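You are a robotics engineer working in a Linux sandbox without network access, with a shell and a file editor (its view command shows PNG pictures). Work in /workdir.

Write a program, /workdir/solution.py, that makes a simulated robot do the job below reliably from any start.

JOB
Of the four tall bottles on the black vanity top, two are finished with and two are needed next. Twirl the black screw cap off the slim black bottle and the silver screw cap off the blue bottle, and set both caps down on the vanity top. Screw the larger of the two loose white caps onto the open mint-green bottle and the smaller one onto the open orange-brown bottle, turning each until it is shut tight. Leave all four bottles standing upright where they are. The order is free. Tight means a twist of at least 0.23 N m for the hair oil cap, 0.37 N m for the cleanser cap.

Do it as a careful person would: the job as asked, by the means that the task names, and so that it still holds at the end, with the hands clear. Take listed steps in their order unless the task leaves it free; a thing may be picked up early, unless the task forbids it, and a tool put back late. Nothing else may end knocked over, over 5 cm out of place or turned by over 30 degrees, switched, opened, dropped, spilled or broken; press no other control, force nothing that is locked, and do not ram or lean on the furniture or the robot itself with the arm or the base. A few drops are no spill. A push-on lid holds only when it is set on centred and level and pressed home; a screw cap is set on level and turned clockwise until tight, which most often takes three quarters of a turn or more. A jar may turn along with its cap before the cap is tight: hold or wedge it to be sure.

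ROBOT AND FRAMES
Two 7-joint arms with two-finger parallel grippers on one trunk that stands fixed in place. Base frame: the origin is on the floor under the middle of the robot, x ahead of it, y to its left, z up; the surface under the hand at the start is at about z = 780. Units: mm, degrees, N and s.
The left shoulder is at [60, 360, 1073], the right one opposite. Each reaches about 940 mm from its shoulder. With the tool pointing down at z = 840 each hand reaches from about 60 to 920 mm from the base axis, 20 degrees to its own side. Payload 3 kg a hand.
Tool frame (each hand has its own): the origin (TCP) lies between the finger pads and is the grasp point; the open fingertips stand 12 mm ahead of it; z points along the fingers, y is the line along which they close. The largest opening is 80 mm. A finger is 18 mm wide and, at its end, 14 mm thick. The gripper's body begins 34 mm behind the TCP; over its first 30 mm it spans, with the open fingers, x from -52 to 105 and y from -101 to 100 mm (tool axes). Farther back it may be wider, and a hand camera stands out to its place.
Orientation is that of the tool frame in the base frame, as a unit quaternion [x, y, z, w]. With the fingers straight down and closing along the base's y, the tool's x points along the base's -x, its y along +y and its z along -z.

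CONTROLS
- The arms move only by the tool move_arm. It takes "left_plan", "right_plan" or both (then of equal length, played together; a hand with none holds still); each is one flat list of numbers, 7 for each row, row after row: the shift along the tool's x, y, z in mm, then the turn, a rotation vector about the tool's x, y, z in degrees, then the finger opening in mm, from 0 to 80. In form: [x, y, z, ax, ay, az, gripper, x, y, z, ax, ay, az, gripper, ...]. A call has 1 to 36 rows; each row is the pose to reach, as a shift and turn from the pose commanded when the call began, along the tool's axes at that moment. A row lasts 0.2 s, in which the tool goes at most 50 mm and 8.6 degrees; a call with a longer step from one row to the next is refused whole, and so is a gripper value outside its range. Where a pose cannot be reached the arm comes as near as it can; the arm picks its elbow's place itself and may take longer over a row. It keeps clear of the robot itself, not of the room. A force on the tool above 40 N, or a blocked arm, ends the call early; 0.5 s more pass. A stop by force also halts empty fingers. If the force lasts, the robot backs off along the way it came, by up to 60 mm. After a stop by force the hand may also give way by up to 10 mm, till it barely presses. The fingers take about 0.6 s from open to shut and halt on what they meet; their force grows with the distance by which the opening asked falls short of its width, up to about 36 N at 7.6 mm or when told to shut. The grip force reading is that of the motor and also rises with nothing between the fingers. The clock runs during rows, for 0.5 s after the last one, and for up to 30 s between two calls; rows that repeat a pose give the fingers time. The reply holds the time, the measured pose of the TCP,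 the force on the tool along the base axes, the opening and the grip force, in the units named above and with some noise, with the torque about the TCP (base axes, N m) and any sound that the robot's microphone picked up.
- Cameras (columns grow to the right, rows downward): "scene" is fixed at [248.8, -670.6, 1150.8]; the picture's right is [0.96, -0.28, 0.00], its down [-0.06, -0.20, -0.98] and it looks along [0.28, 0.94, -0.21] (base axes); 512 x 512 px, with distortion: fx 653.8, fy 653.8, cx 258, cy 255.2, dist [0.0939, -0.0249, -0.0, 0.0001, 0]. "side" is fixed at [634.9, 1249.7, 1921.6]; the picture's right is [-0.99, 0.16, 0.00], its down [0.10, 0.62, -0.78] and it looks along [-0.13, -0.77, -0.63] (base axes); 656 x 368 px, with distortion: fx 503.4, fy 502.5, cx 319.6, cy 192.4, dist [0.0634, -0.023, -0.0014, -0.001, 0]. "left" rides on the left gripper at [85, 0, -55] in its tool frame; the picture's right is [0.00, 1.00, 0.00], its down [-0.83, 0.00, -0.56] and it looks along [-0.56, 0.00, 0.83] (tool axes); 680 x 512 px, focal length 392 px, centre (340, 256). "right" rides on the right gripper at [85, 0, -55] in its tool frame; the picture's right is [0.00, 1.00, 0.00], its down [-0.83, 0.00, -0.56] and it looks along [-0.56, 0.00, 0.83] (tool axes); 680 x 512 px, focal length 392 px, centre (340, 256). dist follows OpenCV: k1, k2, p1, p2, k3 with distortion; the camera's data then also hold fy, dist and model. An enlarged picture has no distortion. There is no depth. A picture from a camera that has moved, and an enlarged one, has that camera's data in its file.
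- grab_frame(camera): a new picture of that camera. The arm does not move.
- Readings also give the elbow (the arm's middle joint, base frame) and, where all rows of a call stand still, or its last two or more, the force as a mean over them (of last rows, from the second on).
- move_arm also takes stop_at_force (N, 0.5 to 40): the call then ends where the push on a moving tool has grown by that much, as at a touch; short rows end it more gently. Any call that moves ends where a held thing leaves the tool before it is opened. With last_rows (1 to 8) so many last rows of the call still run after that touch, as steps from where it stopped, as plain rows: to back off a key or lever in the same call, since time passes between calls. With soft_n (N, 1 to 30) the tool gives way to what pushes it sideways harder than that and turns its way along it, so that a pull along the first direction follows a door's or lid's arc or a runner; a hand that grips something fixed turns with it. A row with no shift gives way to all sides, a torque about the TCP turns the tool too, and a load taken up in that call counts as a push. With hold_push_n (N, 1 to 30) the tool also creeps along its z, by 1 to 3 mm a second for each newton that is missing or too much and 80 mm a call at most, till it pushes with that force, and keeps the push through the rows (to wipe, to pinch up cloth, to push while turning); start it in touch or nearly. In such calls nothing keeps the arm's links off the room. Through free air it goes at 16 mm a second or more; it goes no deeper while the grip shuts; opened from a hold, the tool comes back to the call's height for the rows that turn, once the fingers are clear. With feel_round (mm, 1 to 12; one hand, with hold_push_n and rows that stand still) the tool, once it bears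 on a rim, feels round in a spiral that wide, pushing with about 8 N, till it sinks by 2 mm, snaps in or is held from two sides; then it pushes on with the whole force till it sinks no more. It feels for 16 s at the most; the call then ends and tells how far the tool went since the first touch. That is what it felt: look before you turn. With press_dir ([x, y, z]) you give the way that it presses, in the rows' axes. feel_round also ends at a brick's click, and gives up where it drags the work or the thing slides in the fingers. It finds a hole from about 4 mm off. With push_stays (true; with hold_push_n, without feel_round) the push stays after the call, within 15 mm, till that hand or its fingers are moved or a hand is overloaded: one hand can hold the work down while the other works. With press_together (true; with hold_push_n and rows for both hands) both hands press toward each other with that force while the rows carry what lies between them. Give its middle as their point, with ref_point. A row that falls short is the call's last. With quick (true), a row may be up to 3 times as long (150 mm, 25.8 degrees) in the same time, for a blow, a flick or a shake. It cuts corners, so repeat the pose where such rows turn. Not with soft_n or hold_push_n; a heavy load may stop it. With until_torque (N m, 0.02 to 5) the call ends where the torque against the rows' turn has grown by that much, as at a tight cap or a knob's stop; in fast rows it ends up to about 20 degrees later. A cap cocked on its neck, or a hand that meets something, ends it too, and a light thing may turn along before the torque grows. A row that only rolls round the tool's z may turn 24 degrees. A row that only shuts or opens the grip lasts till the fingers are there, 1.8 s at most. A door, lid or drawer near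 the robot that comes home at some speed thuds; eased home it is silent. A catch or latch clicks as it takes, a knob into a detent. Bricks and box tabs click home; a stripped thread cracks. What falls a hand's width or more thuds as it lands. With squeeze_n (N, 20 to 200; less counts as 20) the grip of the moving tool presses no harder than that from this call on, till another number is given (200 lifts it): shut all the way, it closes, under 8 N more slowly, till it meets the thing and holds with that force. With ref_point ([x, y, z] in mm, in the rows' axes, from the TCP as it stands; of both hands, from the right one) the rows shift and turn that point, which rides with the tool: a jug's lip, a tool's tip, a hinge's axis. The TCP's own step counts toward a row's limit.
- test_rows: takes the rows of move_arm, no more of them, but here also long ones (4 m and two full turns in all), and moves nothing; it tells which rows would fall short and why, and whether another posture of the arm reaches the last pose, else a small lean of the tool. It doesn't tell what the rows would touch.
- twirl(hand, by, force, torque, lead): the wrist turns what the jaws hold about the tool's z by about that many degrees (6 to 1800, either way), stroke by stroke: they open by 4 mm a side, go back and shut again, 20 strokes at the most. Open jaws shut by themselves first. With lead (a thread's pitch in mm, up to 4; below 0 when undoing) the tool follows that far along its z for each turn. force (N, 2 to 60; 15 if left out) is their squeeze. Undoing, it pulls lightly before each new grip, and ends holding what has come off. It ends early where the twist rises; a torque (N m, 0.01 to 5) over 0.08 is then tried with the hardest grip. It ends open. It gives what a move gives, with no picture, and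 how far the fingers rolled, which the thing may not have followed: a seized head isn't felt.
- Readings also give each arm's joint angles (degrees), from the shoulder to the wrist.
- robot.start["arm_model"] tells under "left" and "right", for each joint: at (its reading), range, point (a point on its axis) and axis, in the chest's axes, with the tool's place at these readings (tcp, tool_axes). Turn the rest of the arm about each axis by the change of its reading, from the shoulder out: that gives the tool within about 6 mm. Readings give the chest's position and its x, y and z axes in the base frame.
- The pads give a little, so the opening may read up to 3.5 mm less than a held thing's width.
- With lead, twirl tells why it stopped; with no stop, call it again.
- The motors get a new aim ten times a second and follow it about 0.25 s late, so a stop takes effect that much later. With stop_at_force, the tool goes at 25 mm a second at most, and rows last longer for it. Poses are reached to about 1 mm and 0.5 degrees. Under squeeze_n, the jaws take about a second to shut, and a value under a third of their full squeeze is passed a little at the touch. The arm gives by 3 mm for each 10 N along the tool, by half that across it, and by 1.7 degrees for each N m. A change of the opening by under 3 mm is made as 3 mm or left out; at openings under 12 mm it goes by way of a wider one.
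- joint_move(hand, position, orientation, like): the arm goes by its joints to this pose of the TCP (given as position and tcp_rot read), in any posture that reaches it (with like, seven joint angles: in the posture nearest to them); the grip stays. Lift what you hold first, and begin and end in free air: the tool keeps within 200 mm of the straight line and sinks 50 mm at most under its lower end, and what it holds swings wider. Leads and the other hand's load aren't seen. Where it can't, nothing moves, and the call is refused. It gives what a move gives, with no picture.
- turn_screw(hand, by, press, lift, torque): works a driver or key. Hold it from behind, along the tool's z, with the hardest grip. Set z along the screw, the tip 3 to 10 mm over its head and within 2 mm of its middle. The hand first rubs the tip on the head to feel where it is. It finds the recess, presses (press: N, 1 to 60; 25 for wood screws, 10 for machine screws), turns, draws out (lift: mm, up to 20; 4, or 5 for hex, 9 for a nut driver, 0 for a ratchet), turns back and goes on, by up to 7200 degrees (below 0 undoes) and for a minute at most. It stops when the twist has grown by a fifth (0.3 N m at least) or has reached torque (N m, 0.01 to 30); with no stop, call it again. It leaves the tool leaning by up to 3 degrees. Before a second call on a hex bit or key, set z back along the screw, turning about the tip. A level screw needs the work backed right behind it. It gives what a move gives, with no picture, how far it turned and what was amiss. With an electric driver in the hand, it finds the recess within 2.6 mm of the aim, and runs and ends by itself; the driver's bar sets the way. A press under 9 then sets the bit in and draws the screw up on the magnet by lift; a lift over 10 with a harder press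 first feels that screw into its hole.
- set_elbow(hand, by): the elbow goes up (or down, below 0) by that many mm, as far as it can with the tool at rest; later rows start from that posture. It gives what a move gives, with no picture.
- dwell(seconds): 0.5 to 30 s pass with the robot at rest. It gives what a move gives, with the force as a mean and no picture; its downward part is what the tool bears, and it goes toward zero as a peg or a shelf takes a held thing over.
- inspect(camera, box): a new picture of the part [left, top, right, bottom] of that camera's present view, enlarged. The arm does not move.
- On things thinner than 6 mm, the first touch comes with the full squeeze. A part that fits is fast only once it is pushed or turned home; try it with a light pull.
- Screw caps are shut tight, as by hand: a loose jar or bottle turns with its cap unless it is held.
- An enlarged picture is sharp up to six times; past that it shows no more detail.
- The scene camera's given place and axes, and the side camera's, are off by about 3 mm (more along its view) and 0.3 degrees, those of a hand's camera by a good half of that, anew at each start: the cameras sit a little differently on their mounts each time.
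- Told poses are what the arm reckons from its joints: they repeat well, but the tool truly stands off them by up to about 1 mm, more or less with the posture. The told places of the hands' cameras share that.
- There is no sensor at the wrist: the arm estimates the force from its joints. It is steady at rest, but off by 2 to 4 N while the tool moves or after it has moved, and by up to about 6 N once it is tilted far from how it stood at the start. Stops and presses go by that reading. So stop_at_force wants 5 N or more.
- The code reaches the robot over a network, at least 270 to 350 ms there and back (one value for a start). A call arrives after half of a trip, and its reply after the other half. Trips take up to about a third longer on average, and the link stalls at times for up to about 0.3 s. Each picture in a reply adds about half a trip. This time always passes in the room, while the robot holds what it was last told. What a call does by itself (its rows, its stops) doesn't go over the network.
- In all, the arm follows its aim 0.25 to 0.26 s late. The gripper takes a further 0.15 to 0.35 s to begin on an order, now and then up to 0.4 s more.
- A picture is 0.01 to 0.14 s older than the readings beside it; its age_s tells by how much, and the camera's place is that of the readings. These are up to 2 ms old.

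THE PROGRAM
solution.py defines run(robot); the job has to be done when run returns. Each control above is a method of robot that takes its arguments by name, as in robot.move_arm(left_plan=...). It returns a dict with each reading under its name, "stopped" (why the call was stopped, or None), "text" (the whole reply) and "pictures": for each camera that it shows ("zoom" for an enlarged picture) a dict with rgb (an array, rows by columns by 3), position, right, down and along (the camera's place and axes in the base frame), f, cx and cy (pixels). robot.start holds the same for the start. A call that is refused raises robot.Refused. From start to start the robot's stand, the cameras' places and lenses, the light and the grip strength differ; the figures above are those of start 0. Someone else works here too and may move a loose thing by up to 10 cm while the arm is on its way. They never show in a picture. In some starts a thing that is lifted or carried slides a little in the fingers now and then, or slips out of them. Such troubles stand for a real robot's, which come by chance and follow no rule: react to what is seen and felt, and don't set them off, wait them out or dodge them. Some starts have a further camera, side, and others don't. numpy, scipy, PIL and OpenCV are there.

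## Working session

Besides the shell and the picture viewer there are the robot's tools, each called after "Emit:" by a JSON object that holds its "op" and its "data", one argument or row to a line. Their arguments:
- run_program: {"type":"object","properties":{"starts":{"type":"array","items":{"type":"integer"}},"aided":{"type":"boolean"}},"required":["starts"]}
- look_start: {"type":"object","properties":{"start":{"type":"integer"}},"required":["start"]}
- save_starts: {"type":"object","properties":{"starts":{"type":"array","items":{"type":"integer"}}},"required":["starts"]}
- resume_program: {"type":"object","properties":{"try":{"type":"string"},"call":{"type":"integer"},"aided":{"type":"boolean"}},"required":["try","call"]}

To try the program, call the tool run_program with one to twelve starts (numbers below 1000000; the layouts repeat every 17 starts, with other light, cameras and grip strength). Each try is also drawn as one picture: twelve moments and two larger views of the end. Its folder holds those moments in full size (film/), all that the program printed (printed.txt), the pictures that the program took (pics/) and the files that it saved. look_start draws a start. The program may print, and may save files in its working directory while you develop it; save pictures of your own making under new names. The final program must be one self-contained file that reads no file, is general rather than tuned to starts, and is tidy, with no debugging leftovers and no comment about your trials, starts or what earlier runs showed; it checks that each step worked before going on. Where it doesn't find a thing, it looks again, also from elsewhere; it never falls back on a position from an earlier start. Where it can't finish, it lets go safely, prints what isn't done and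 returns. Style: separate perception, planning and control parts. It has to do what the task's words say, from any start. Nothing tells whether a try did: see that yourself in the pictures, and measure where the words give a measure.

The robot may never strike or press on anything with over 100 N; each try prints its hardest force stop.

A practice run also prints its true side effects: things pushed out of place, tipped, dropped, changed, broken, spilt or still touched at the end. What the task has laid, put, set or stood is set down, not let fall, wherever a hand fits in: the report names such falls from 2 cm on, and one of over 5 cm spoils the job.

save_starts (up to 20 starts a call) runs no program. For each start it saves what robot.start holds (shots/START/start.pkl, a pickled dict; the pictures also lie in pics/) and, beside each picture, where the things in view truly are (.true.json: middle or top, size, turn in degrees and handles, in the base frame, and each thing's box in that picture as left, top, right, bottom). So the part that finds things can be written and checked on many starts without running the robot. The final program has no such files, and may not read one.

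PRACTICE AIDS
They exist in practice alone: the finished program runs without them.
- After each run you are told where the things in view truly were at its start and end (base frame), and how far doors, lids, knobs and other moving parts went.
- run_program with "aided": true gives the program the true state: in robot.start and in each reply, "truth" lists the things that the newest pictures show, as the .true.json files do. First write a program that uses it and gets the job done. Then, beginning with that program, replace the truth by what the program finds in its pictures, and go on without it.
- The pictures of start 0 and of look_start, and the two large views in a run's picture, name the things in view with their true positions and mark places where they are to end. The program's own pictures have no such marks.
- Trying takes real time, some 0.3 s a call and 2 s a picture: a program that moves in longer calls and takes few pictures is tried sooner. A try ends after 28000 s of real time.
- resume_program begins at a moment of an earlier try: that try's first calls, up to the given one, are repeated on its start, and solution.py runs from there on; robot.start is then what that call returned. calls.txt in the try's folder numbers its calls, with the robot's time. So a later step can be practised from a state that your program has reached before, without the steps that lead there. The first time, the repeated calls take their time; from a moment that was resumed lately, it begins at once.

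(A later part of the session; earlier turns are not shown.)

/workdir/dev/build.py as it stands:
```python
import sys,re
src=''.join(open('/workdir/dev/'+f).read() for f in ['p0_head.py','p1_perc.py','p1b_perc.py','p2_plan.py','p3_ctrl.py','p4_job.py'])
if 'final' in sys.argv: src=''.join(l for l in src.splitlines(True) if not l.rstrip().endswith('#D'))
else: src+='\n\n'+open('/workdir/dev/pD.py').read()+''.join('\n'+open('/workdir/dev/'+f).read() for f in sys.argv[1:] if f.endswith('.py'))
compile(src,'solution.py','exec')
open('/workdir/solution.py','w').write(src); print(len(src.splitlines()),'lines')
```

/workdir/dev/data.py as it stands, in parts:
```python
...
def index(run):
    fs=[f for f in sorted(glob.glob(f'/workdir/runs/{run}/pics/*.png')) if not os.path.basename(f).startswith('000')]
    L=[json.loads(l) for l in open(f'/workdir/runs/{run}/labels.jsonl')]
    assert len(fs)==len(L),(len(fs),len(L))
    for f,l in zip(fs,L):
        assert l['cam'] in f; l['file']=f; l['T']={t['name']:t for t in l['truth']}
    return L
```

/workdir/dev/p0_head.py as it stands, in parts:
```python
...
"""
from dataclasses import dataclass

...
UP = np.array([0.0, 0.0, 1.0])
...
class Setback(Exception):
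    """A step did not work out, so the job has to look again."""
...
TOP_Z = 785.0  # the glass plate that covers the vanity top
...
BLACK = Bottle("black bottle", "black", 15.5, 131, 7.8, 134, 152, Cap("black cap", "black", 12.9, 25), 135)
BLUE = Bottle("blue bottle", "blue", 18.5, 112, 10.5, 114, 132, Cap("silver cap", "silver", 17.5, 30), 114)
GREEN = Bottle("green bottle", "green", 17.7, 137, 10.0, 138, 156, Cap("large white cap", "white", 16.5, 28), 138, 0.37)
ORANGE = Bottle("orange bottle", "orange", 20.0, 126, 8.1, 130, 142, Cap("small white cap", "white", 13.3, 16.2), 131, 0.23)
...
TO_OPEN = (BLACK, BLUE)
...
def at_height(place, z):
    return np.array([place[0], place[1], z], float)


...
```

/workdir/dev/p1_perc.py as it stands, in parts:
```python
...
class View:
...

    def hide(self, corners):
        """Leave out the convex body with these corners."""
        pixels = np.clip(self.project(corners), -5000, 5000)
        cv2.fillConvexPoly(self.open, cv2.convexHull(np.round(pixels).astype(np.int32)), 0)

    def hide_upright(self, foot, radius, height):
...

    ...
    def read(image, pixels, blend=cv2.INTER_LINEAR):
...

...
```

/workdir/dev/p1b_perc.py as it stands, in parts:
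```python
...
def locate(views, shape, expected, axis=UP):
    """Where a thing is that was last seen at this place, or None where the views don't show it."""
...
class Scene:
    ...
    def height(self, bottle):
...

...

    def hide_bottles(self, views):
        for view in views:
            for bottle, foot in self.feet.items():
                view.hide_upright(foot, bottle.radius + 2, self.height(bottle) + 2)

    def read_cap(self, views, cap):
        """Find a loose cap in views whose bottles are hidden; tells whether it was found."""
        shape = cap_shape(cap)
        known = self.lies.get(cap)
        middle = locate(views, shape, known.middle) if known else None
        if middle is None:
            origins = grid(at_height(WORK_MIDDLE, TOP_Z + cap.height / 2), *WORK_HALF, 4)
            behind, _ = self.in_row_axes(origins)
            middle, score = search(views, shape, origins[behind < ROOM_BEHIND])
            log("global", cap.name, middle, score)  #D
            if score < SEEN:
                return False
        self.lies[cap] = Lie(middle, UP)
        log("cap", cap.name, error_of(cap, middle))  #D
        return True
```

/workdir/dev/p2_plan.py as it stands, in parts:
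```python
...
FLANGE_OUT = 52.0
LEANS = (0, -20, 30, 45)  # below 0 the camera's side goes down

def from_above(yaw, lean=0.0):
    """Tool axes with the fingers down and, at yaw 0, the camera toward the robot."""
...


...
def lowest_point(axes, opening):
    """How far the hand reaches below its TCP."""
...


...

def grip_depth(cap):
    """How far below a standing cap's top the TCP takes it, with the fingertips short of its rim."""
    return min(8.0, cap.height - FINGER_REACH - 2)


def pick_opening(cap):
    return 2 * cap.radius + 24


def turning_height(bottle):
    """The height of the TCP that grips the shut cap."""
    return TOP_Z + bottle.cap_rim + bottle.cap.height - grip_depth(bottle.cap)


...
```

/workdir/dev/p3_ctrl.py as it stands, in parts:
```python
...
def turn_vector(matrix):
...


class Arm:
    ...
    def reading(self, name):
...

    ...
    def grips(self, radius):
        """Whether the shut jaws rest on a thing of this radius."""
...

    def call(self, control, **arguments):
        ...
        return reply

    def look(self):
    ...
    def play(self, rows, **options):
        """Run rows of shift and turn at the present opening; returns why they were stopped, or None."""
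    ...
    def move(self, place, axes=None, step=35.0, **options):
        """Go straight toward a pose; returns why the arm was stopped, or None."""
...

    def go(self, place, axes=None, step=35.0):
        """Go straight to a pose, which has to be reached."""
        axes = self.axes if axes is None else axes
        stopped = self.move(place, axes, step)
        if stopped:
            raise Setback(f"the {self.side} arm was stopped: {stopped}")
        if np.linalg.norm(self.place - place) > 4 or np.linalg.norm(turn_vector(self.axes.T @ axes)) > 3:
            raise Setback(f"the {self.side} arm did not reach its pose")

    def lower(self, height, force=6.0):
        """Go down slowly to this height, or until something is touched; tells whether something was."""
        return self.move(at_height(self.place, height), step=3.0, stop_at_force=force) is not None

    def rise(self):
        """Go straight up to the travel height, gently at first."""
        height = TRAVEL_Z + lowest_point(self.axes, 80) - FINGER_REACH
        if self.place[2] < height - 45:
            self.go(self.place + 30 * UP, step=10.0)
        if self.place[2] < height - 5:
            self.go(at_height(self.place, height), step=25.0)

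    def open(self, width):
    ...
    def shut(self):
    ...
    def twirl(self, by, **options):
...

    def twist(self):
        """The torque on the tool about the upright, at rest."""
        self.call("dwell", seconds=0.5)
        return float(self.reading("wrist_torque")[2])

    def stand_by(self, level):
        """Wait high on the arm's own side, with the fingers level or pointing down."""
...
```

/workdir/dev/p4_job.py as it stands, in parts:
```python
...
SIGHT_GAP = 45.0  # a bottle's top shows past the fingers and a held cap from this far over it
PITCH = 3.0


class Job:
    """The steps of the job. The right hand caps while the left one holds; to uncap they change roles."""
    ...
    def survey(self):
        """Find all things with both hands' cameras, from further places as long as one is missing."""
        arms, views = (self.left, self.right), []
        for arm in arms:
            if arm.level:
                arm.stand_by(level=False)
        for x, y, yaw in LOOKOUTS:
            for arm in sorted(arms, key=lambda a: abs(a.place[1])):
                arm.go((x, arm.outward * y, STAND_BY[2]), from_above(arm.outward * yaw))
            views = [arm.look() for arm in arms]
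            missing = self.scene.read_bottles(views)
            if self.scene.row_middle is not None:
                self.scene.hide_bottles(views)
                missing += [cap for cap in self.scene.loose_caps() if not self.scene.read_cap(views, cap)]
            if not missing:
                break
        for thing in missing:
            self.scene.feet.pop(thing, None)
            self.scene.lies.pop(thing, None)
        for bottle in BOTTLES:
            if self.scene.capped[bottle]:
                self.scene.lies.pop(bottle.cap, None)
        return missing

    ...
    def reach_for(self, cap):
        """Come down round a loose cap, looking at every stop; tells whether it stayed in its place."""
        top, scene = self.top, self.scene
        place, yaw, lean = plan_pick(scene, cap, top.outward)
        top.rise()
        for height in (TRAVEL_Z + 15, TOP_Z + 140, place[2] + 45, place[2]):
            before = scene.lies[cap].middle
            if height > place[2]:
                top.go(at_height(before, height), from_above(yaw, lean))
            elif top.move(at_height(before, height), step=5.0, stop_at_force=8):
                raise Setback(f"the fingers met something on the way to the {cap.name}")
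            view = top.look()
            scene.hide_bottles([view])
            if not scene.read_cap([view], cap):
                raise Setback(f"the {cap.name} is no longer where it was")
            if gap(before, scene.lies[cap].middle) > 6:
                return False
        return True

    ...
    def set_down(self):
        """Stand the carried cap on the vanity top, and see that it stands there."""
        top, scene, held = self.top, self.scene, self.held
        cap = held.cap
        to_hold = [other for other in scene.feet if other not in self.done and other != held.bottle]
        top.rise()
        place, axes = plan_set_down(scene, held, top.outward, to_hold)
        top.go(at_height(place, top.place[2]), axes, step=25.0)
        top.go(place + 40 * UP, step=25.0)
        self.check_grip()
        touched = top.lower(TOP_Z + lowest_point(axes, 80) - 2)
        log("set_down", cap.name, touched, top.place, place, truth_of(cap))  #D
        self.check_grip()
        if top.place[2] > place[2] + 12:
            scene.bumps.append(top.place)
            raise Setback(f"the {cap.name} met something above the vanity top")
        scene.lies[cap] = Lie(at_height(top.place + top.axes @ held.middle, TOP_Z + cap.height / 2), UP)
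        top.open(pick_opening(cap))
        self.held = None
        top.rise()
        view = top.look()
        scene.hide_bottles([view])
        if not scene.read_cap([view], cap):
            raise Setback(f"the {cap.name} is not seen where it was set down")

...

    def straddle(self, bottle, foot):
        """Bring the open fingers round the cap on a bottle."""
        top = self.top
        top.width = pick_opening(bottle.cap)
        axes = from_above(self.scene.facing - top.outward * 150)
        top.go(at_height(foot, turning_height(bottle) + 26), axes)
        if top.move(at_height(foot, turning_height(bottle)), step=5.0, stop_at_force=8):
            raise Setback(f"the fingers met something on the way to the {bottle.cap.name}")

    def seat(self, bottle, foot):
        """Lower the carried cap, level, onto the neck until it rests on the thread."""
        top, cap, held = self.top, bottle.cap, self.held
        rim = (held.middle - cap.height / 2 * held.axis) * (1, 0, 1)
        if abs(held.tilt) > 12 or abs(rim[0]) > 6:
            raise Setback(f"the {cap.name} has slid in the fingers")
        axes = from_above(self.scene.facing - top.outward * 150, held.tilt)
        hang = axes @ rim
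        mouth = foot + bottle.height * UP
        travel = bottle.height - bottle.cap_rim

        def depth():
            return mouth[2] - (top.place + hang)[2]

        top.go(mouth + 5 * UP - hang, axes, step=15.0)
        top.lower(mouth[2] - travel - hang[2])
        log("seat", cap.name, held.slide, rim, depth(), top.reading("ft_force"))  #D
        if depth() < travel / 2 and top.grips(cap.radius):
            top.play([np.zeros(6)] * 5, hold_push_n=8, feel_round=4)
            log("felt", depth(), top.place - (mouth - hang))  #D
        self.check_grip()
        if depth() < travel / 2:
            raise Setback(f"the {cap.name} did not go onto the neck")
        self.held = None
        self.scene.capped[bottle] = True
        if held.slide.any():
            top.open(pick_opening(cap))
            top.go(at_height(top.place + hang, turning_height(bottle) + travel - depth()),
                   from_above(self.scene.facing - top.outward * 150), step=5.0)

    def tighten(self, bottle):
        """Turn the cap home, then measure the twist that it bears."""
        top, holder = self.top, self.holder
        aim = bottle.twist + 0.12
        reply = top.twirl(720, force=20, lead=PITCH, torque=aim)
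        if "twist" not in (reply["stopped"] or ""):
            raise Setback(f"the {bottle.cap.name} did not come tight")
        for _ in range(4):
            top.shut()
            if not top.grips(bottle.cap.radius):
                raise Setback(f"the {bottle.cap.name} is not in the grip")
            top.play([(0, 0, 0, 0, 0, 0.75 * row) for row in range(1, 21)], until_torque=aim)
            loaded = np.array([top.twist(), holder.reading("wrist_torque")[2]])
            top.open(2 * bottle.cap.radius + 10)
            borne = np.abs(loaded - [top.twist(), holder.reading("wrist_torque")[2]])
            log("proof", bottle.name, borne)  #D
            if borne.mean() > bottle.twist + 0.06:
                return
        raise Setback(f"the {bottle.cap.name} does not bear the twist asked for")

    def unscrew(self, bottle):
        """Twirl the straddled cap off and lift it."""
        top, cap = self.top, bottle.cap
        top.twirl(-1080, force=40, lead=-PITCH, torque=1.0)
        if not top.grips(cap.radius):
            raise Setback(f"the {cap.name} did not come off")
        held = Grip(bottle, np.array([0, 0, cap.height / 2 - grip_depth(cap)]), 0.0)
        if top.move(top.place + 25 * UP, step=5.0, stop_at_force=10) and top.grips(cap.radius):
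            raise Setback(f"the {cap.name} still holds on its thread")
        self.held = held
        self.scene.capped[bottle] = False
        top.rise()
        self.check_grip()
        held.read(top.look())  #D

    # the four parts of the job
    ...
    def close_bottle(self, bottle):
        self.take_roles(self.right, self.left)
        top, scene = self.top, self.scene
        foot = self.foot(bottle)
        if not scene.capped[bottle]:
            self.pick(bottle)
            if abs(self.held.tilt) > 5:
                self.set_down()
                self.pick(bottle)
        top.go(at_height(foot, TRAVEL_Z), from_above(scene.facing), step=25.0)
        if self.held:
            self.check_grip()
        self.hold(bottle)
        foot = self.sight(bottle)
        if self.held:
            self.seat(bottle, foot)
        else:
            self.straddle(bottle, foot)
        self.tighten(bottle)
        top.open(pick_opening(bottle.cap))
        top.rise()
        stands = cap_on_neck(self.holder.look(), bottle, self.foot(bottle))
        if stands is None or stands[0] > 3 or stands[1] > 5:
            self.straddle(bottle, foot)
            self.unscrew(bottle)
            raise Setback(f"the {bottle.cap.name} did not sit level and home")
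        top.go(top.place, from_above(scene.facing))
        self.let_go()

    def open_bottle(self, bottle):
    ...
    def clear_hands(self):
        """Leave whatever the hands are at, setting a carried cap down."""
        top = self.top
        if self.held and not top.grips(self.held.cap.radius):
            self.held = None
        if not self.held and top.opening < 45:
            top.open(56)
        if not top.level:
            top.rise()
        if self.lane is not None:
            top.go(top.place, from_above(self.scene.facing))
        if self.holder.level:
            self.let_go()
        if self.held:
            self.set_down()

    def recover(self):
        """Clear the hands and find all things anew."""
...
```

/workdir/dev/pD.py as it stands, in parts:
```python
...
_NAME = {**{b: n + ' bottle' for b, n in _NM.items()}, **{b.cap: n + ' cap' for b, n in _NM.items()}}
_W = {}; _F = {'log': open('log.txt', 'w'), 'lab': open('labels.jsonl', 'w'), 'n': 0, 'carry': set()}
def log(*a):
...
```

View /workdir/v/a.png

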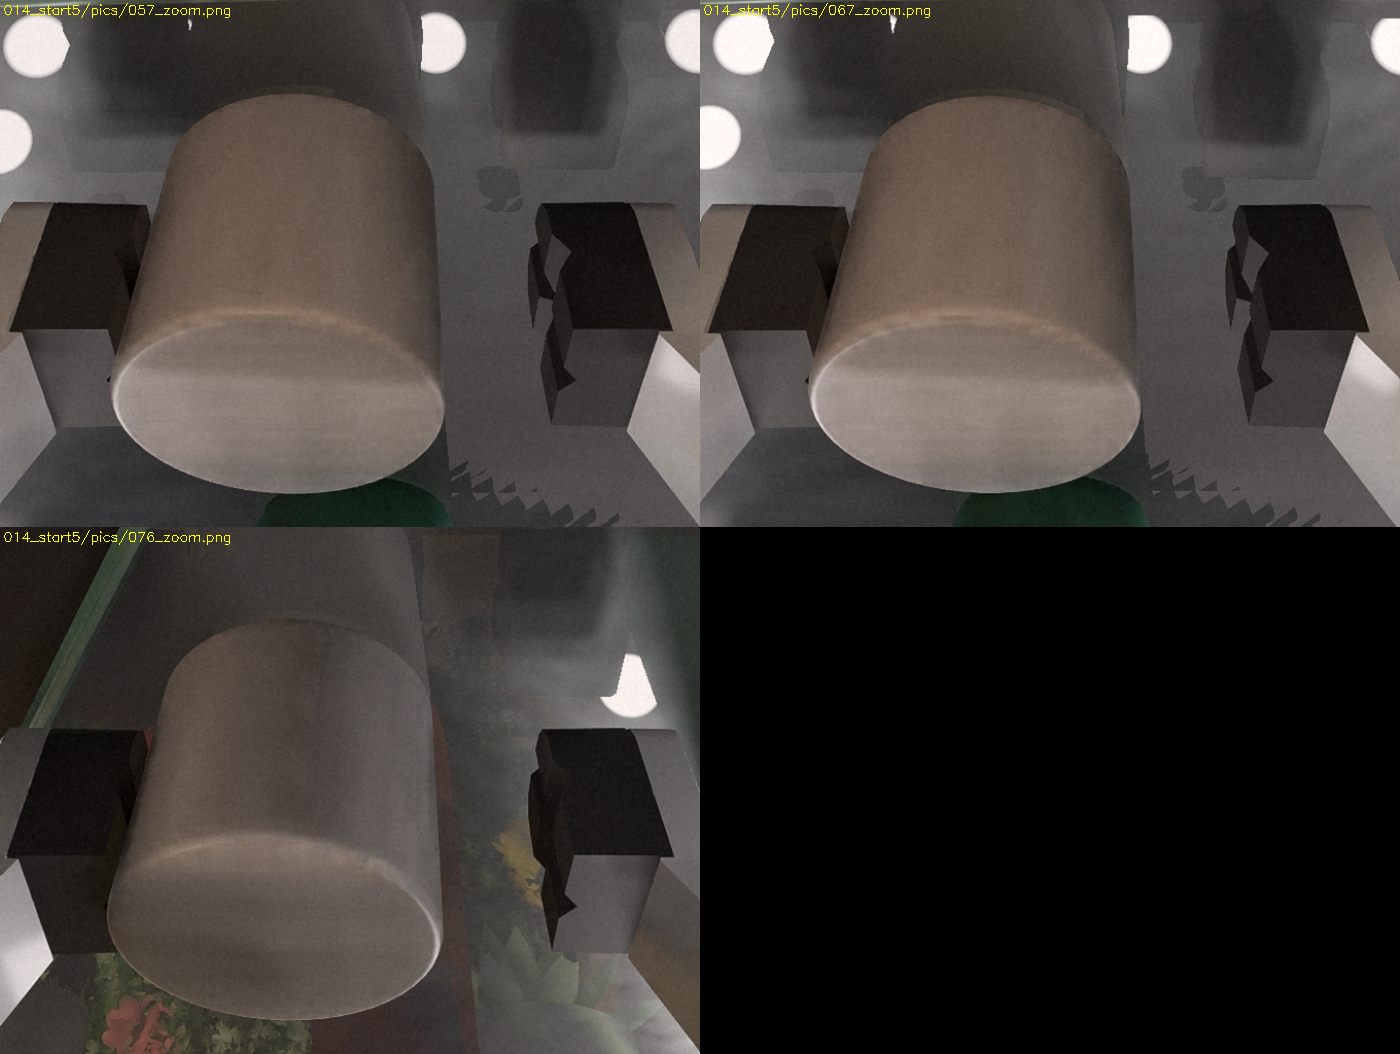

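```bash
cd /workdir && cat > dev/x3.py <<'E'
def run(robot):
    job = Job(robot); job.recover()
    for b in TO_OPEN: job.open_bottle(b); job.done.add(b)
    job.recover()
    def scan(top, other, b, off, n=60):
        other.stand_by(False)
        def tr():
            top.look(); w = _W[_NAME[b.cap]]
            return np.array(w['centre']), [v for k, v in w.items() if 'turn' in k or 'yaw' in k][0]
        top.width = 2 * b.cap.radius + 16
        top.go(at_height(job.scene.lies[b.cap].middle, 1020), from_above(0)); c, t0 = tr(); out = []
        for i in range(n):
            ax = from_above(-12 + i * 24 / n)
            top.go(at_height(c, TOP_Z + b.cap.height - grip_depth(b.cap)) - off * ax[:, 0], ax, step=20); top.shut(); out.append(top.opening); top.open(2 * b.cap.radius + 16)
            if i % 6 == 5:
                c, t = tr()
                if abs(((c - top.place) @ top.axes)[1]) > 4: print(b.cap.name, off, 'STUCK', i, t - t0, out); top.rise(); return False
        print(b.cap.name, off, 'ok', t - t0, ' '.join('%d' % round(10 * (o - min(out))) for o in out), min(out)); top.rise(); return True
    R, L = job.right, job.left
    scan(R, L, GREEN, 5.5) and scan(R, L, ORANGE, 0) and scan(R, L, GREEN, 0)
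    scan(L, R, BLACK, 0) and scan(L, R, BLUE, 0)
E
cd dev && python3 build.py x3.py
```

```text
1265 lines
```

Emit:
{"op": "run_program", "data": {
  "starts": [3],
  "aided": true
}}

```text
start 3: the program ran to its end; ended at 382 s after 196 calls; force stops 0; side effects: toner/cap on the floor; cleanser/cap is still touched; dark jar/cap is still touched; picture: runs/015_start3/film.png
truly, at the start (base frame, mm): styling gel bottle middle [596.0, 167.0, 861.0], turned -96.0 degrees; toner bottle middle [583.0, 38.0, 851.0], turned -96.0 degrees; cleanser bottle middle [569.0, -92.0, 863.0], turned -96.0 degrees; hair oil bottle middle [556.0, -221.0, 856.0], turned -96.0 degrees; styling gel cap middle [596.0, 167.0, 932.0], turned -96.0 degrees; trinket box lid middle [870.0, 331.0, 1029.0], turned to -0.0 degrees (shut 0.0, open 95.0); brow pencil cap middle [865.0, 374.0, 1063.0], turned -96.0 degrees; trinket box middle [870.0, 331.0, 996.0], turned -96.0 degrees; toner cap middle [583.0, 38.0, 914.0], turned -96.0 degrees; serum cap middle [833.0, 313.0, 906.0], turned -96.0 degrees; brow pencil middle [868.0, 404.0, 1021.0], turned -96.0 degrees; rose hair clip middle [733.0, -578.0, 1163.0], turned -139.0 degrees; lily hair clip middle [699.0, -613.0, 1095.0], turned -139.0 degrees; pencil tub middle [880.0, 427.0, 1007.0], turned -96.0 degrees; night cream cap middle [842.0, 362.0, 891.0], turned -96.0 degrees; cuticle oil cap middle [848.0, 209.0, 864.0], turned -96.0 degrees
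truly, at the end (base frame, mm): styling gel bottle middle [596.0, 167.0, 861.0], turned -96.0 degrees; toner bottle middle [583.0, 37.0, 851.0], turned -96.0 degrees; cleanser bottle middle [569.0, -92.0, 863.0], turned -96.0 degrees; hair oil bottle middle [556.0, -221.0, 856.0], turned -96.0 degrees; styling gel cap middle [510.0, 182.0, 1002.0], turned -125.0 degrees; cleanser cap middle [514.0, -327.0, 1124.0], turned -88.0 degrees; glass plate middle [612.0, -36.0, 782.0], turned -94.0 degrees; wide vanity drawer middle [543.0, 125.0, 682.0], slid to 24.0 (shut 0.0, open 281.0); rose hair clip middle [733.0, -578.0, 1163.0], turned -139.0 degrees; potted succulent middle [731.0, -425.0, 880.0], turned -96.0 degrees; lily hair clip middle [699.0, -613.0, 1095.0], turned -139.0 degrees; mini claw clip middle [774.0, -555.0, 1118.0], turned -139.0 degrees; mini claw clip middle [739.0, -585.0, 1088.0], turned -139.0 degrees; lily hair clip middle [726.0, -593.0, 1042.0], turned -139.0 degrees; lily hair clip middle [816.0, -511.0, 1105.0], turned -139.0 degrees; hair oil cap middle [466.0, -213.0, 793.0], turned -96.0 degrees
truly, parts that move: trinket box lid turns from 0 (shut) to 95 (open) degrees: -0 at the start, -0 to -0 on the way, -0 at the end; mirror dimmer key slides from 0 (shut) to 2 (open) mm: -0 at the start, -0 to -0 on the way, -0 at the end; mirror power key slides from 0 (shut) to 2 (open) mm: -0 at the start, -0 to -0 on the way, -0 at the end; mirror colour key slides from 0 (shut) to 2 (open) mm: -0 at the start, -0 to -0 on the way, -0 at the end; wide vanity drawer slides from 0 (shut) to 281 (open) mm: 24 at the start, 24 to 24 on the way, 24 at the end; contour palette lid turns from 0 (shut) to 130 (open) degrees: -0 at the start, -0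 to -0 on the way, -0 at the end; end vanity drawer slides from 0 (shut) to 281 (open) mm: 0 at the start, 0 to 0 on the way, 0 at the end; claw clip jaw turns from 0 (shut) to 38 (open) degrees: -0 at the start, -0 to -0 on the way, -0 at the end
MOVED 170 cleanser cap [480.0, -82.0, 799.0] [479.0, -89.0, 799.0] 1
large white cap 5.5 STUCK 17 3.0 [32.4, 32.7, 32.7, 32.7, 32.7, 32.7, 32.7, 32.7, 32.7, 32.7, 32.7, 32.7, 32.7, 32.7, 32.7, 32.4, 32.7, 32.7]
MOVED 194 styling gel cap [510.0, 175.0, 797.0] [512.0, 183.0, 798.0] 2
black cap 0 STUCK 5 1.0 [25.9, 25.7, 25.7, 25.7, 25.7, 25.7]
```

```bash
cd /workdir && n=$(grep -n "'twirl', 'unscrew'" runs/015_start3/log.txt | tail -1 | cut -d: -f1); sed -n "$n,+52p" runs/015_start3/log.txt | grep -v "locate 4\|is_capped\|bottle [a-z]* bottle" | cut -c1-210
```

```text
# 87 ['twirl', 'unscrew'] twirl left {'by': -1080, 'force': 40, 'lead': -3.0, 'torque': 1.0} it has come off its thread and is still held [583.   35.8 930.3] o 34.6 43.5 F [0. 0. 1.] Tz 0.11 q [112.   4.  47. 1
   fingers rolled: -410.0 | strokes: 3 | stopped: it has come off its thread and is still held
# 88 ['unscrew', 'open_bottle'] move_arm left {'stop_at_force': 10}  [583.2  36.1 955.3] o 34.6 42.7 F [-0.  1. -0.] Tz 0.01 q [111.   3.  50. 104.] t 209.0
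# 89 ['rise', 'unscrew'] move_arm left {}  [582.6  36.  984.9] o 34.6 43.2 F [-0. -1.  0.] Tz 0.12 q [110.   3.  54. 104.] t 210.6
# 90 ['rise', 'unscrew'] move_arm left {}  [ 583.9   36.2 1005.1] o 34.6 43.5 F [-0. -1.  0.] Tz 0.09 q [108.   2.  57. 104.] t 211.6
# 91 ['unscrew', 'open_bottle'] look left
   in_hand silver cap [-0.67 -0.48  5.93 -0.18] 0.78 [-0.67 -0.48  5.93 -0.18] 0.78 (array([-0.8 ,  0.11,  6.1 ]), 0)
   slide [0. 0. 0. 0.] [0. 0. 0. 0.]
# 92 ['open_bottle', 'run'] move_arm left {}  [ 583.5   35.7 1004.9] o 34.6 43.1 F [0. 0. 1.] Tz 0.11 q [108.  -1.  56.  27.] t 215.3
# 93 ['open', 'let_go'] move_arm right {}  [583.1  36.6 845.7] o 79.9 0.0 F [-1.  0. -0.] Tz -0.26 q [ 117. -138.   94.  -30.] t 217.2
# 94 ['let_go', 'open_bottle'] move_arm right {}  [483.6  47.1 846.1] o 79.9 0.1 F [ 0. -1. -1.] Tz -0.43 q [ 126. -130.  104.  -27.] t 219.2
# 95 ['let_go', 'open_bottle'] move_arm right {}  [433.3  51.9 975.2] o 79.9 0.1 F [ 0. -1. -1.] Tz -0.31 q [ 136. -116.   99.  -32.] t 220.8
# 96 ['let_go', 'open_bottle'] move_arm right {}  [ 458.  -133.9 1053.1] o 79.9 0.1 F [ 0.  2. -2.] Tz -0.5 q [152. -95.  76. -33.] t 222.9
# 97 ['stand_by', 'let_go'] move_arm right {}  [ 519.6 -320.9 1129.8] o 79.9 0.0 F [-0. -1. -1.] Tz -0.22 q [153. -97.  66. -43.] t 225.2
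# 98 ['set_down', 'open_bottle'] move_arm left {}  [ 497.3   46.  1005.4] o 34.6 43.1 F [ 1. -1.  1.] Tz 0.2 q [126.   0.  52.  30.] t 226.9
# 99 ['set_down', 'open_bottle'] move_arm left {}  [497.8  45.4 846.6] o 34.6 42.7 F [-1.  0.  3.] Tz 0.02 q [130.  -2.  30.  31.] t 229.1
# 100 ['lower', 'set_down'] move_arm left {'stop_at_force': 6.0} stopped in row 17 (left hand): the force on the tool changed by as much as was asked; the commanded pose now lies on the row's line, as far along
   set_down silver cap True [498.2  45.3 806.5] [497.57  45.34 807.  ] ([584.0, 37.0, 999.0], 0)
# 101 ['open', 'set_down'] move_arm left {}  [497.5  46.2 806.5] o 59.4 0.0 F [-0. -0.  2.] Tz 0.16 q [129.  -3.  26.  32.] t 235.1
# 102 ['rise', 'set_down'] move_arm left {}  [497.7  45.8 836.4] o 59.4 0.2 F [ 1. -1.  0.] Tz -0.01 q [130.  -2.  29.  31.] t 236.8
# 103 ['rise', 'set_down'] move_arm left {}  [ 497.2   45.9 1005. ] o 59.4 0.0 F [ 0. -0.  1.] Tz 0.01 q [126.   0.  52.  30.] t 239.0
# 104 ['set_down', 'open_bottle'] look left
   locate 132 [479.66 -82.81 800.  ] 0.92
   cap silver cap [ -17.34 -116.81]
# 105 ['stand_by', 'survey'] move_arm right {}  [ 520.1 -320.2 1129.7] o 79.9 0.0 F [-0. -1.  0.] Tz 0.0 q [132. -53.  79.  -6.] t 242.7
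# 106 ['stand_by', 'survey'] move_arm right {}  [ 519.7 -319.9 1130.8] o 79.9 0.1 F [-0. -1. -1.] Tz -0.18 q [128.   4.  69.   2.] t 245.8
# 107 ['survey', 'recover'] move_arm left {}  [ 470.9  149.7 1131.2] o 59.4 0.0 F [ 1. -2.  2.] Tz -0.04 q [128.   0.  69.  27.] t 247.6
# 108 ['survey', 'recover'] move_arm right {}  [ 470.8 -149.2 1130. ] o 79.9 0.0 F [-0. -2. -0.] Tz -0.09 q [128.   8.  69.  21.] t 249.6
# 109 ['survey', 'recover'] look left
# 110 ['survey', 'recover'] look right
   cap black cap [ 0.59 -0.17]
   cap silver cap [   8.44 -220.71]
   cap large white cap [ 0.66 -0.96]
   cap small white cap [ 1.64 -0.69]
# 111 ['stand_by', 'scan'] move_arm left {}  [ 519.7  320.9 1129.9] o 59.4 0.2 F [ 1. -0.  2.] Tz 0.05 q [128.  -4.  69.   8.] t 253.1
# 112 ['scan', 'run'] move_arm right {}  [ 479.8  -83.4 1020.2] o 48.9 0.1 F [-1. -3.  0.] Tz -0.02 q [131.   3.  53.  31.] t 254.8
```

```bash
cd /workdir && sed -n 1,100p dev/e5.py | cut -c1-200; sed -n 71,76p dev/base.py
```

```text
Z=np.array([0,0,1.])
KEYS=['styling gel','toner','cleanser','hair oil']
def run(robot):
    b=Bot(robot); W={}; lab=open('labels.jsonl','w'); rs=np.random.RandomState(int(robot.start['left_position'][0]*10))
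    _call=b.call
    def note(r):
        for t in r.get('truth',[]):
            if any(t['name'].startswith(k) for k in KEYS):
                o=W.get(t['name'])
                if o and 'bottle' in t['name'] and np.linalg.norm(np.subtract(o['centre'],t['centre']))>2.5: print('!! MOVED',t['name'],o['centre'],t['centre'],t['tilt'])
                if o and 'cap' in t['name'] and o['centre'][2]<803 and t['centre'][2]<803 and np.linalg.norm(np.subtract(o['centre'],t['centre']))>4: print('!! MOVED',t['name'],o['centre'],t['centre']
                W[t['name']]=t
    def see(cam,tag):
        r=robot.grab_frame(camera=cam); b.n+=1; note(r)
        lab.write(json.dumps({'cam':cam,'tag':tag,'truth':[t for t in r['truth'] if any(t['name'].startswith(k) for k in KEYS)],'pose':{h:[b.last[h+'_position'],b.last[h+'_tcp_rot'],b.last[h+'_opening
    def xy(nm): return np.array(W[nm]['centre'])*[1,1,0]
    def inhand(h,nm,tag):
        see(h,tag+':'+nm); p,R=b.pose(h); print('!! inhand',tag,nm,R.T@(np.array(W[nm]['centre'])-p),'tilt',W[nm]['tilt'],'o',b.last[h+'_opening'],'at',W[nm]['centre'])
    def brief(r): print('!! >>',' | '.join(l for l in r['text'].split('\n') if not l.startswith(('left_','right_','chest','clock','left j','right j'))))
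    note(robot.start)
    b.go('left',[470,150,1130],downR(0)); b.go('right',[470,-150,1130],downR(0))
    see('left','survey'); see('right','survey')
    d=xy('styling gel bottle')-xy('hair oil bottle'); d/=np.linalg.norm(d); n=np.array([d[1],-d[0],0]); yaw=np.degrees(np.arctan2(n[1],n[0]))
    RD=downR(yaw); RH=holdR(yaw); LIKE=[50,10,10,140,-118,72,-22]
    def hold(h,nm,z):
        b.go(h,xy(nm)-170*n+(z+130)*Z,RH,g=80); see(h,'far:'+nm)
        b.go(h,xy(nm)-110*n+z*Z,RH,step=25); see(h,'mid:'+nm)
        b.go(h,xy(nm)-45*n+z*Z,RH,step=15); see(h,'near:'+nm)
        b.go(h,xy(nm)+z*Z,RH,step=10); see(h,'at:'+nm)
        b.grip(h,0,rows=8,squeeze_n=200)
    def unhold(h,nm):
        b.grip(h,80); p,R=b.pose(h)
        b.go(h,p-110*n,step=15); see(h,'after:'+nm); b.go(h,p-150*n+130*Z)
    def park(h,y):
        b.go(h,[480,y,1030],RH)
    b.go('right',[520,-300,1130],RD)
    b.jgo('left',[450,60,1090],RH,LIKE)
    for name,zg,top,tq,zh in [('cleanser',804,941,0.52,860),('hair oil',799,927,0.35,845)]:
        cap=name+' cap'; bot=name+' bottle'
        for attempt in range(3):
            park('left',xy(cap)[1]+235)
            b.go('right',xy(cap)+1020*Z,RD,g=60); see('right','high:'+cap)
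            if W[cap]['tilt']>10 or W[cap]['centre'][2]>803 or W[cap]['centre'][2]<780: print('!! cannot',W[cap]); break
            if min(np.linalg.norm(xy(cap)-xy(k+' bottle')) for k in KEYS)<76: print('!! too near',W[cap]); break
            b.go('right',xy(cap)+1000*Z,RD)
            b.go('right',xy(cap)+870*Z,RD); see('right','low:'+cap)
            if min(np.linalg.norm(xy(cap)-xy(k+' bottle')) for k in KEYS)<76: print('!! too near',W[cap]); b.go('right',b.pose('right')[0]*[1,1,0]+1020*Z); break
            b.go('right',xy(cap)+840*Z,RD)
            b.go('right',xy(cap)+zg*Z,RD,step=10,stop_at_force=10); see('right','at:'+cap)
            b.grip('right',0); inhand('right',cap,'gripped')
            r=b.go('right',b.pose('right')[0]*[1,1,0]+1000*Z,RD,step=20)
            if not r['stopped']: r=b.go('right',xy(bot)+1000*Z,RD,step=20)
            if r['stopped']: print('!! lost',r['stopped'],b.pose('right')[0])
            inhand('right',cap,'lifted')
            if b.last['right_opening']<15:
                b.go('right',[500,b.pose('right')[0][1],1080],RD,g=60); see('right','lost:'+cap); print('!! fell',W[cap]); continue
            hold('left',bot,zh)
            c=b.pose('left')[0]*[1,1,0]; a=rs.uniform(0,6.28); off=rs.uniform(0,3.5)*np.array([np.cos(a),np.sin(a),0])
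            b.go('right',c+off+(top+zg-785+6)*Z,RD,step=15); inhand('right',cap,'over'); see('left','over:'+cap)
            r=b.go('right',c+off+(top+zg-785-22)*Z,RD,step=2,stop_at_force=6)
            print('!! seat',name,'off',off,np.linalg.norm(off),'depth',top+zg-785-b.pose('right')[0][2],r['stopped'],b.last['right_ft_force'])
            inhand('right',cap,'seated'); see('left','seated:'+cap)
            if b.last['right_opening']>15:
                r=b.call('twirl',hand='right',by=900,force=20,lead=2.5,torque=tq); brief(r); b.show('right')
            see('left','tight:'+cap); print('!! end',W[cap]['centre'],W[cap]['tilt'],W[bot]['centre'],W[bot]['yaw'],'yaw0',yaw-90)
            b.grip('right',60); b.go('right',b.pose('right')[0]+70*Z,step=15); b.go('right',xy(bot)+1060*Z,RD)
            unhold('left',bot); break
    b.go('right',[520,-300,1130],RD); b.go('left',[450,60,1090],RH)
    b.jgo('left',[520,300,1130],RD,[6,-15,8,130,2,66,12])
    b.jgo('right',[450,-60,1090],RH,LIKE)
    for name,zc,hc,zh in [('styling gel',935,25,852),('toner',921,30,845)]:
        cap=name+' cap'; bot=name+' bottle'
        b.go('left',xy(bot)+1100*Z,RD,g=55)
        hold('right',bot,zh); c=b.pose('right')[0]*[1,1,0]
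        b.go('left',c+990*Z,RD); see('left','high:'+cap)
        b.go('left',c+zc*Z,RD,step=10,stop_at_force=10)
        r=b.call('twirl',hand='left',by=-1080,force=40,lead=-2.5,torque=1.0); brief(r); b.g['left']=0
        r=b.go('left',b.pose('left')[0]+25*Z,step=8); inhand('left',cap,'lifted'); see('right','open:'+bot)
        if not r['stopped']: r=b.go('left',c+1000*Z,RD,step=20)
        unhold('right',bot); park('right',c[1]-240)
        s=c-90*n
        if not r['stopped']: r=b.go('left',s+1000*Z,RD,step=20)
        if not r['stopped']: r=b.go('left',s+(785+hc+5)*Z,RD,step=20)
        if r['stopped']: print('!! lost',r['stopped'],b.pose('left')[0])
        inhand('left',cap,'low')
        if b.last['left_opening']>15: b.go('left',s+797*Z,RD,step=3,stop_at_force=6)
        b.grip('left',60); b.go('left',b.pose('left')[0]*[1,1,0]+1020*Z); b.go('left',s+1050*Z,RD); see('left','put:'+cap); print('!! put',W[cap]['centre'],W[cap]['tilt'])
    b.go('left',[520,300,1130],RD)
    def grip(s,h,g,rows=1,**k):
        s.g[h]=g
        r=s.call('move_arm',**{h+'_plan':[0,0,0,0,0,0,g]*rows},**k); s.show(h); return r
    def jgo(s,h,p,R,like):
        c=s.ch[h]; q0=s.q(h); q1=c.ik(np.array(p,float),R,like); print('q1',q1)
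        for n in range(4,80):
```

```bash
cd /workdir/dev && python3 - <<'E'
s=open('x3.py').read()
s='def grip_depth(cap):\n    return 2.0\n'+s
s=s[:s.index('    scan(R, L, GREEN, 5.5)')]+'''    scan(R, L, GREEN, 0) and scan(R, L, ORANGE, 0)
    scan(L, R, BLACK, 0) and scan(L, R, BLUE, 0)
'''
open('x3.py','w').write(s)
E
python3 build.py x3.py
```

```text
1267 lines
```

Emit:
{"op": "run_program", "data": {
  "starts": [3],
  "aided": true
}}

```text
start 3: the program ran to its end; ended at 961 s after 598 calls; force stops 0; side effects: none; picture: runs/016_start3/film.png
truly, at the start (base frame, mm): styling gel bottle middle [596.0, 167.0, 861.0], turned -96.0 degrees; toner bottle middle [583.0, 38.0, 851.0], turned -96.0 degrees; cleanser bottle middle [569.0, -92.0, 863.0], turned -96.0 degrees; hair oil bottle middle [556.0, -221.0, 856.0], turned -96.0 degrees; styling gel cap middle [596.0, 167.0, 932.0], turned -96.0 degrees; trinket box lid middle [870.0, 331.0, 1029.0], turned to -0.0 degrees (shut 0.0, open 95.0); brow pencil cap middle [865.0, 374.0, 1063.0], turned -96.0 degrees; trinket box middle [870.0, 331.0, 996.0], turned -96.0 degrees; toner cap middle [583.0, 38.0, 914.0], turned -96.0 degrees; serum cap middle [833.0, 313.0, 906.0], turned -96.0 degrees; brow pencil middle [868.0, 404.0, 1021.0], turned -96.0 degrees; rose hair clip middle [733.0, -578.0, 1163.0], turned -139.0 degrees; lily hair clip middle [699.0, -613.0, 1095.0], turned -139.0 degrees; pencil tub middle [880.0, 427.0, 1007.0], turned -96.0 degrees; night cream cap middle [842.0, 362.0, 891.0], turned -96.0 degrees; cuticle oil cap middle [848.0, 209.0, 864.0], turned -96.0 degrees
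truly, at the end (base frame, mm): styling gel bottle middle [596.0, 167.0, 861.0], turned -96.0 degrees; toner bottle middle [583.0, 38.0, 851.0], turned -96.0 degrees; cleanser bottle middle [569.0, -92.0, 863.0], turned -96.0 degrees; hair oil bottle middle [556.0, -221.0, 856.0], turned -96.0 degrees; styling gel cap middle [510.0, 194.0, 797.0], turned -125.0 degrees; toner cap middle [498.0, 46.0, 800.0], turned -126.0 degrees; wide vanity drawer middle [543.0, 125.0, 682.0], slid to 24.0 (shut 0.0, open 281.0); glass plate middle [612.0, -36.0, 782.0], turned -94.0 degrees; rose hair clip middle [733.0, -578.0, 1163.0], turned -139.0 degrees; cleanser cap middle [479.0, -77.0, 799.0], turned -93.0 degrees; potted succulent middle [731.0, -425.0, 880.0], turned -96.0 degrees; lily hair clip middle [699.0, -613.0, 1095.0], turned -139.0 degrees; mini claw clip middle [774.0, -555.0, 1118.0], turned -139.0 degrees; mini claw clip middle [739.0, -585.0, 1088.0], turned -139.0 degrees; lily hair clip middle [726.0, -593.0, 1042.0], turned -139.0 degrees; lily hair clip middle [816.0, -511.0, 1105.0], turned -139.0 degrees
truly, parts that move: trinket box lid turns from 0 (shut) to 95 (open) degrees: -0 at the start, -0 to -0 on the way, -0 at the end; mirror dimmer key slides from 0 (shut) to 2 (open) mm: -0 at the start, -0 to -0 on the way, -0 at the end; mirror power key slides from 0 (shut) to 2 (open) mm: -0 at the start, -0 to -0 on the way, -0 at the end; mirror colour key slides from 0 (shut) to 2 (open) mm: -0 at the start, -0 to -0 on the way, -0 at the end; wide vanity drawer slides from 0 (shut) to 281 (open) mm: 24 at the start, 24 to 24 on the way, 24 at the end; contour palette lid turns from 0 (shut) to 130 (open) degrees: -0 at the start, -0 to -0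 on the way, -0 at the end; end vanity drawer slides from 0 (shut) to 281 (open) mm: 0 at the start, 0 to 0 on the way, 0 at the end; claw clip jaw turns from 0 (shut) to 38 (open) degrees: -0 at the start, -0 to -0 on the way, -0 at the end
large white cap 0 ok 3.0 5 5 5 5 5 5 5 5 5 5 5 5 5 5 5 5 5 5 5 5 5 5 5 5 5 5 5 5 5 5 5 5 5 5 5 5 5 5 5 5 3 3 3 0 3 3 3 3 3 3 3 3 3 3 3 3 3 3 3 3 31.6
small white cap 0 ok 3.0 3 3 3 3 3 3 3 3 3 3 3 3 3 0 3 3 3 3 3 3 3 3 3 3 3 3 3 3 3 3 3 3 3 3 3 3 0 3 0 0 0 0 0 0 0 0 0 0 0 0 0 0 0 0 0 0 0 0 0 0 25.9
MOVED 596 styling gel cap [510.0, 188.0, 797.0] [510.0, 194.0, 797.0] 0
black cap 0 STUCK 29 1.0 [25.1, 25.1, 25.1, 25.1, 25.1, 25.1, 25.1, 25.1, 25.1, 25.1, 25.1, 25.1, 25.1, 25.1, 25.1, 25.1, 25.1, 25.1, 25.1, 25.1, 25.1, 25.1, 25.1, 25.1, 24.8, 25.1, 25.1, 24.8, 25.1, 24.8]
```

```bash
cd /workdir/dev && cat > ed.py <<'E'
def sub(f,a,b,cnt=1):
    s=open(f).read(); assert s.count(a)>=1,(f,a); open(f,'w').write(s.replace(a,b) if cnt==0 else s.replace(a,b,cnt))
def between(f,a,b,new):
    s=open(f).read(); i=s.index(a); j=s.index(b,i); open(f,'w').write(s[:i]+new+s[j:])
E
python3 - <<'E'
from ed import *
between('p2_plan.py','def grip_depth','def pick_opening','')
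sub('p2_plan.py','''LEANS = (''','''GRIP_DEPTH = 2.0  # of the TCP under a cap's top: only the pads' front halves bear, and these let go cleanly
LEANS = (''')
for f in('p2_plan.py','p4_job.py'):
    s=open(f).read().replace('grip_depth(bottle.cap)','GRIP_DEPTH').replace('grip_depth(cap)','GRIP_DEPTH'); open(f,'w').write(s)
sub('p2_plan.py','''def turning_height''','''def turning_opening(cap):
    """Wide enough to clear the cap, and narrow enough to pass the holding hand's camera."""
    return 2 * cap.radius + 10


def turning_height''')
f='p3_ctrl.py'
between(f,'    def go(','    def rise','''    def go(self, place, axes=None, step=35.0):
        """Go straight to a pose, which has to be reached."""
        axes = self.axes if axes is None else axes
        for _ in range(2):
            stopped = self.move(place, axes, step)
            if stopped:
                raise Setback(f"the {self.side} arm was stopped: {stopped}")
            if np.linalg.norm(self.place - place) < 3 and np.linalg.norm(turn_vector(self.axes.T @ axes)) < 2.5:
                return
            if np.linalg.norm(self.reading("ft_force")) > 12:
                break
        raise Setback(f"the {self.side} arm did not reach its pose")

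    def feel(self, place, force=6.0):
        """Go slowly to this place, or until something resists; tells whether something did."""
        return self.move(place, step=4.0, stop_at_force=force) is not None

''')
sub(f,'''    def twist(self):
        """The torque on the tool about the upright, at rest."""
        self.call("dwell", seconds=0.5)
''','''    def twist(self, after=0.0):
        """Roll by so many degrees, then read the torque on the tool about the upright, at rest."""
        self.play([(0, 0, 0, 0, 0, after)] * 4)
''')
f='p4_job.py'
sub(f,'''            elif top.move(at_height(before, height), step=5.0, stop_at_force=8):''','''            elif top.feel(at_height(before, height), force=8):''')
sub(f,'''top.lower(TOP_Z + lowest_point(axes, 80) - 2)''','''top.feel(at_height(place, TOP_Z + lowest_point(axes, 80) - 2))''')
sub(f,'''        top.go(place + 40 * UP, step=25.0)''','''        top.go(place + 25 * UP, step=25.0)''')
between(f,'        top.width = pick_opening(bottle.cap)\n        axes = from_above','    def seat','''        top.width = turning_opening(bottle.cap) + 6
        for rise in (28, 18):
            top.go(at_height(foot, turning_height(bottle) + rise), self.wound_back())
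        if top.feel(at_height(foot, turning_height(bottle)), force=8):
            raise Setback(f"the fingers met something on the way to the {bottle.cap.name}")

''')
sub(f,'''    def straddle(''','''    def wound_back(self, lean=0.0):
        """The top hand's axes that leave its wrist the longest stroke."""
        return from_above(self.scene.facing - self.top.outward * 150, lean)

    def straddle(''')
sub(f,'''from_above(self.scene.facing - top.outward * 150, held.tilt)''','''self.wound_back(held.tilt)''')
sub(f,'''        top.go(mouth + 5 * UP - hang, axes, step=15.0)
        top.lower(mouth[2] - travel - hang[2])
''','''        for rise in (16, 5):
            top.go(mouth + rise * UP - hang, axes, step=15.0)
        top.feel(mouth - travel * UP - hang)
''')
between(f,'        if held.slide.any():','    def unscrew','''        if held.slide.any():
            place = at_height(top.place + hang, turning_height(bottle) + travel - depth())
            top.open(turning_opening(cap))
            top.go(place, self.wound_back(), step=5.0)

    def wind_up(self, bottle):
        """Turn the cap on in small steps, till it bears ample twist or the pads slip; returns the most it bore."""
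        top = self.top
        top.shut()
        if not top.grips(bottle.cap.radius):
            raise Setback(f"the {bottle.cap.name} is not in the grip")
        readings = [top.twist()]
        for _ in range(30):
            peak = max(readings) - readings[0]
            slipping = peak > 0.75 * bottle.twist and np.argmax(readings) < len(readings) - 4
            if slipping or peak > bottle.twist + SPARE_TWIST:
                break
            readings.append(top.twist(after=4.0 if peak < 0.15 else 2.0))
        top.open(turning_opening(bottle.cap))
        unloaded = top.twist()
        log("wind_up", bottle.name, np.array(readings) - unloaded)  #D
        return max(readings) - unloaded

    def tighten(self, bottle):
        """Twirl the cap home, then wind it up until it is measured to be tight."""
        top = self.top
        borne = 0.0
        for _ in range(4):
            if borne < 0.75 * bottle.twist:
                top.twirl(720, force=15, lead=PITCH)
            top.open(turning_opening(bottle.cap))
            top.go(top.place, self.wound_back())
            borne = self.wind_up(bottle)
            if borne > bottle.twist + 0.03:
                print(f"The {bottle.cap.name} bore a twist of {borne:.2f} N m.")
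                return
        raise Setback(f"the {bottle.cap.name} does not bear the twist asked for")

    def leave_cap(self):
        """Lift the opened fingers off a cap that is on its bottle; a pad that clings to it is rolled off."""
        top = self.top
        place = top.place
        for _ in range(4):
            if not top.feel(place + 20 * UP):
                return top.rise()
            log("CLINGS")  #D
            top.move(place)
            top.play([(0, 0, 0, 0, 0, 3.0 * row) for row in range(1, 6)])
        raise Setback("a cap clings to the fingers")

''')
sub(f,'''        if top.move(top.place + 25 * UP, step=5.0, stop_at_force=10) and''','''        if top.feel(top.place + 25 * UP, force=10) and''')
sub(f,'''        top.open(pick_opening(bottle.cap))
        top.rise()
        stands''','''        self.leave_cap()
        stands''')
sub(f,'''PITCH = 3.0
''','''PITCH = 3.0
SPARE_TWIST = 0.15  # a cap is wound up by this much more than it needs, where the grip allows
''')
sub(f,'''        if not self.held and top.opening < 45:
            top.open(56)
''','''        if not self.held and top.opening < 45:
            top.open(max(top.opening + 10, 45))
            self.leave_cap()
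''')
f='p1b_perc.py'
sub(f,'''        known = self.lies.get(cap)
        middle = locate(views, shape, known.middle) if known else None
''','''        known = self.lies.get(cap)
        views = [view.copy() for view in views]
        for view in views:
            for bottle, foot in self.feet.items():
                view.hide_upright(foot, bottle.radius + 2, self.height(bottle) + 2)
            for other, lie in self.lies.items():
                if other != cap:
                    view.hide_upright(at_height(lie.middle, TOP_Z), other.radius, other.height)
        middle = locate(views, shape, known.middle) if known else None
''')
sub(f,'Find a loose cap in views whose bottles are hidden; tells','Find a loose cap among the other things; tells')
between(f,'    def hide_bottles','    def read_cap','')
sub('p1_perc.py','''    def hide(self''','''    def copy(self):
        twin = copy.copy(self)
        twin.open = self.open.copy()
        return twin

    def hide(self''')
sub('p0_head.py','from dataclasses','import copy\nfrom dataclasses')
f='p4_job.py'
sub(f,'''                self.scene.hide_bottles(views)
''','')
sub(f,'''            view = top.look()
            scene.hide_bottles([view])
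            if not scene.read_cap([view], cap):''','''            if not scene.read_cap([top.look()], cap):''')
sub(f,'''        view = top.look()
        scene.hide_bottles([view])
        if not scene.read_cap([view], cap):''','''        if not scene.read_cap([top.look()], cap):''')
E
python3 build.py
```

```text
1282 lines
```

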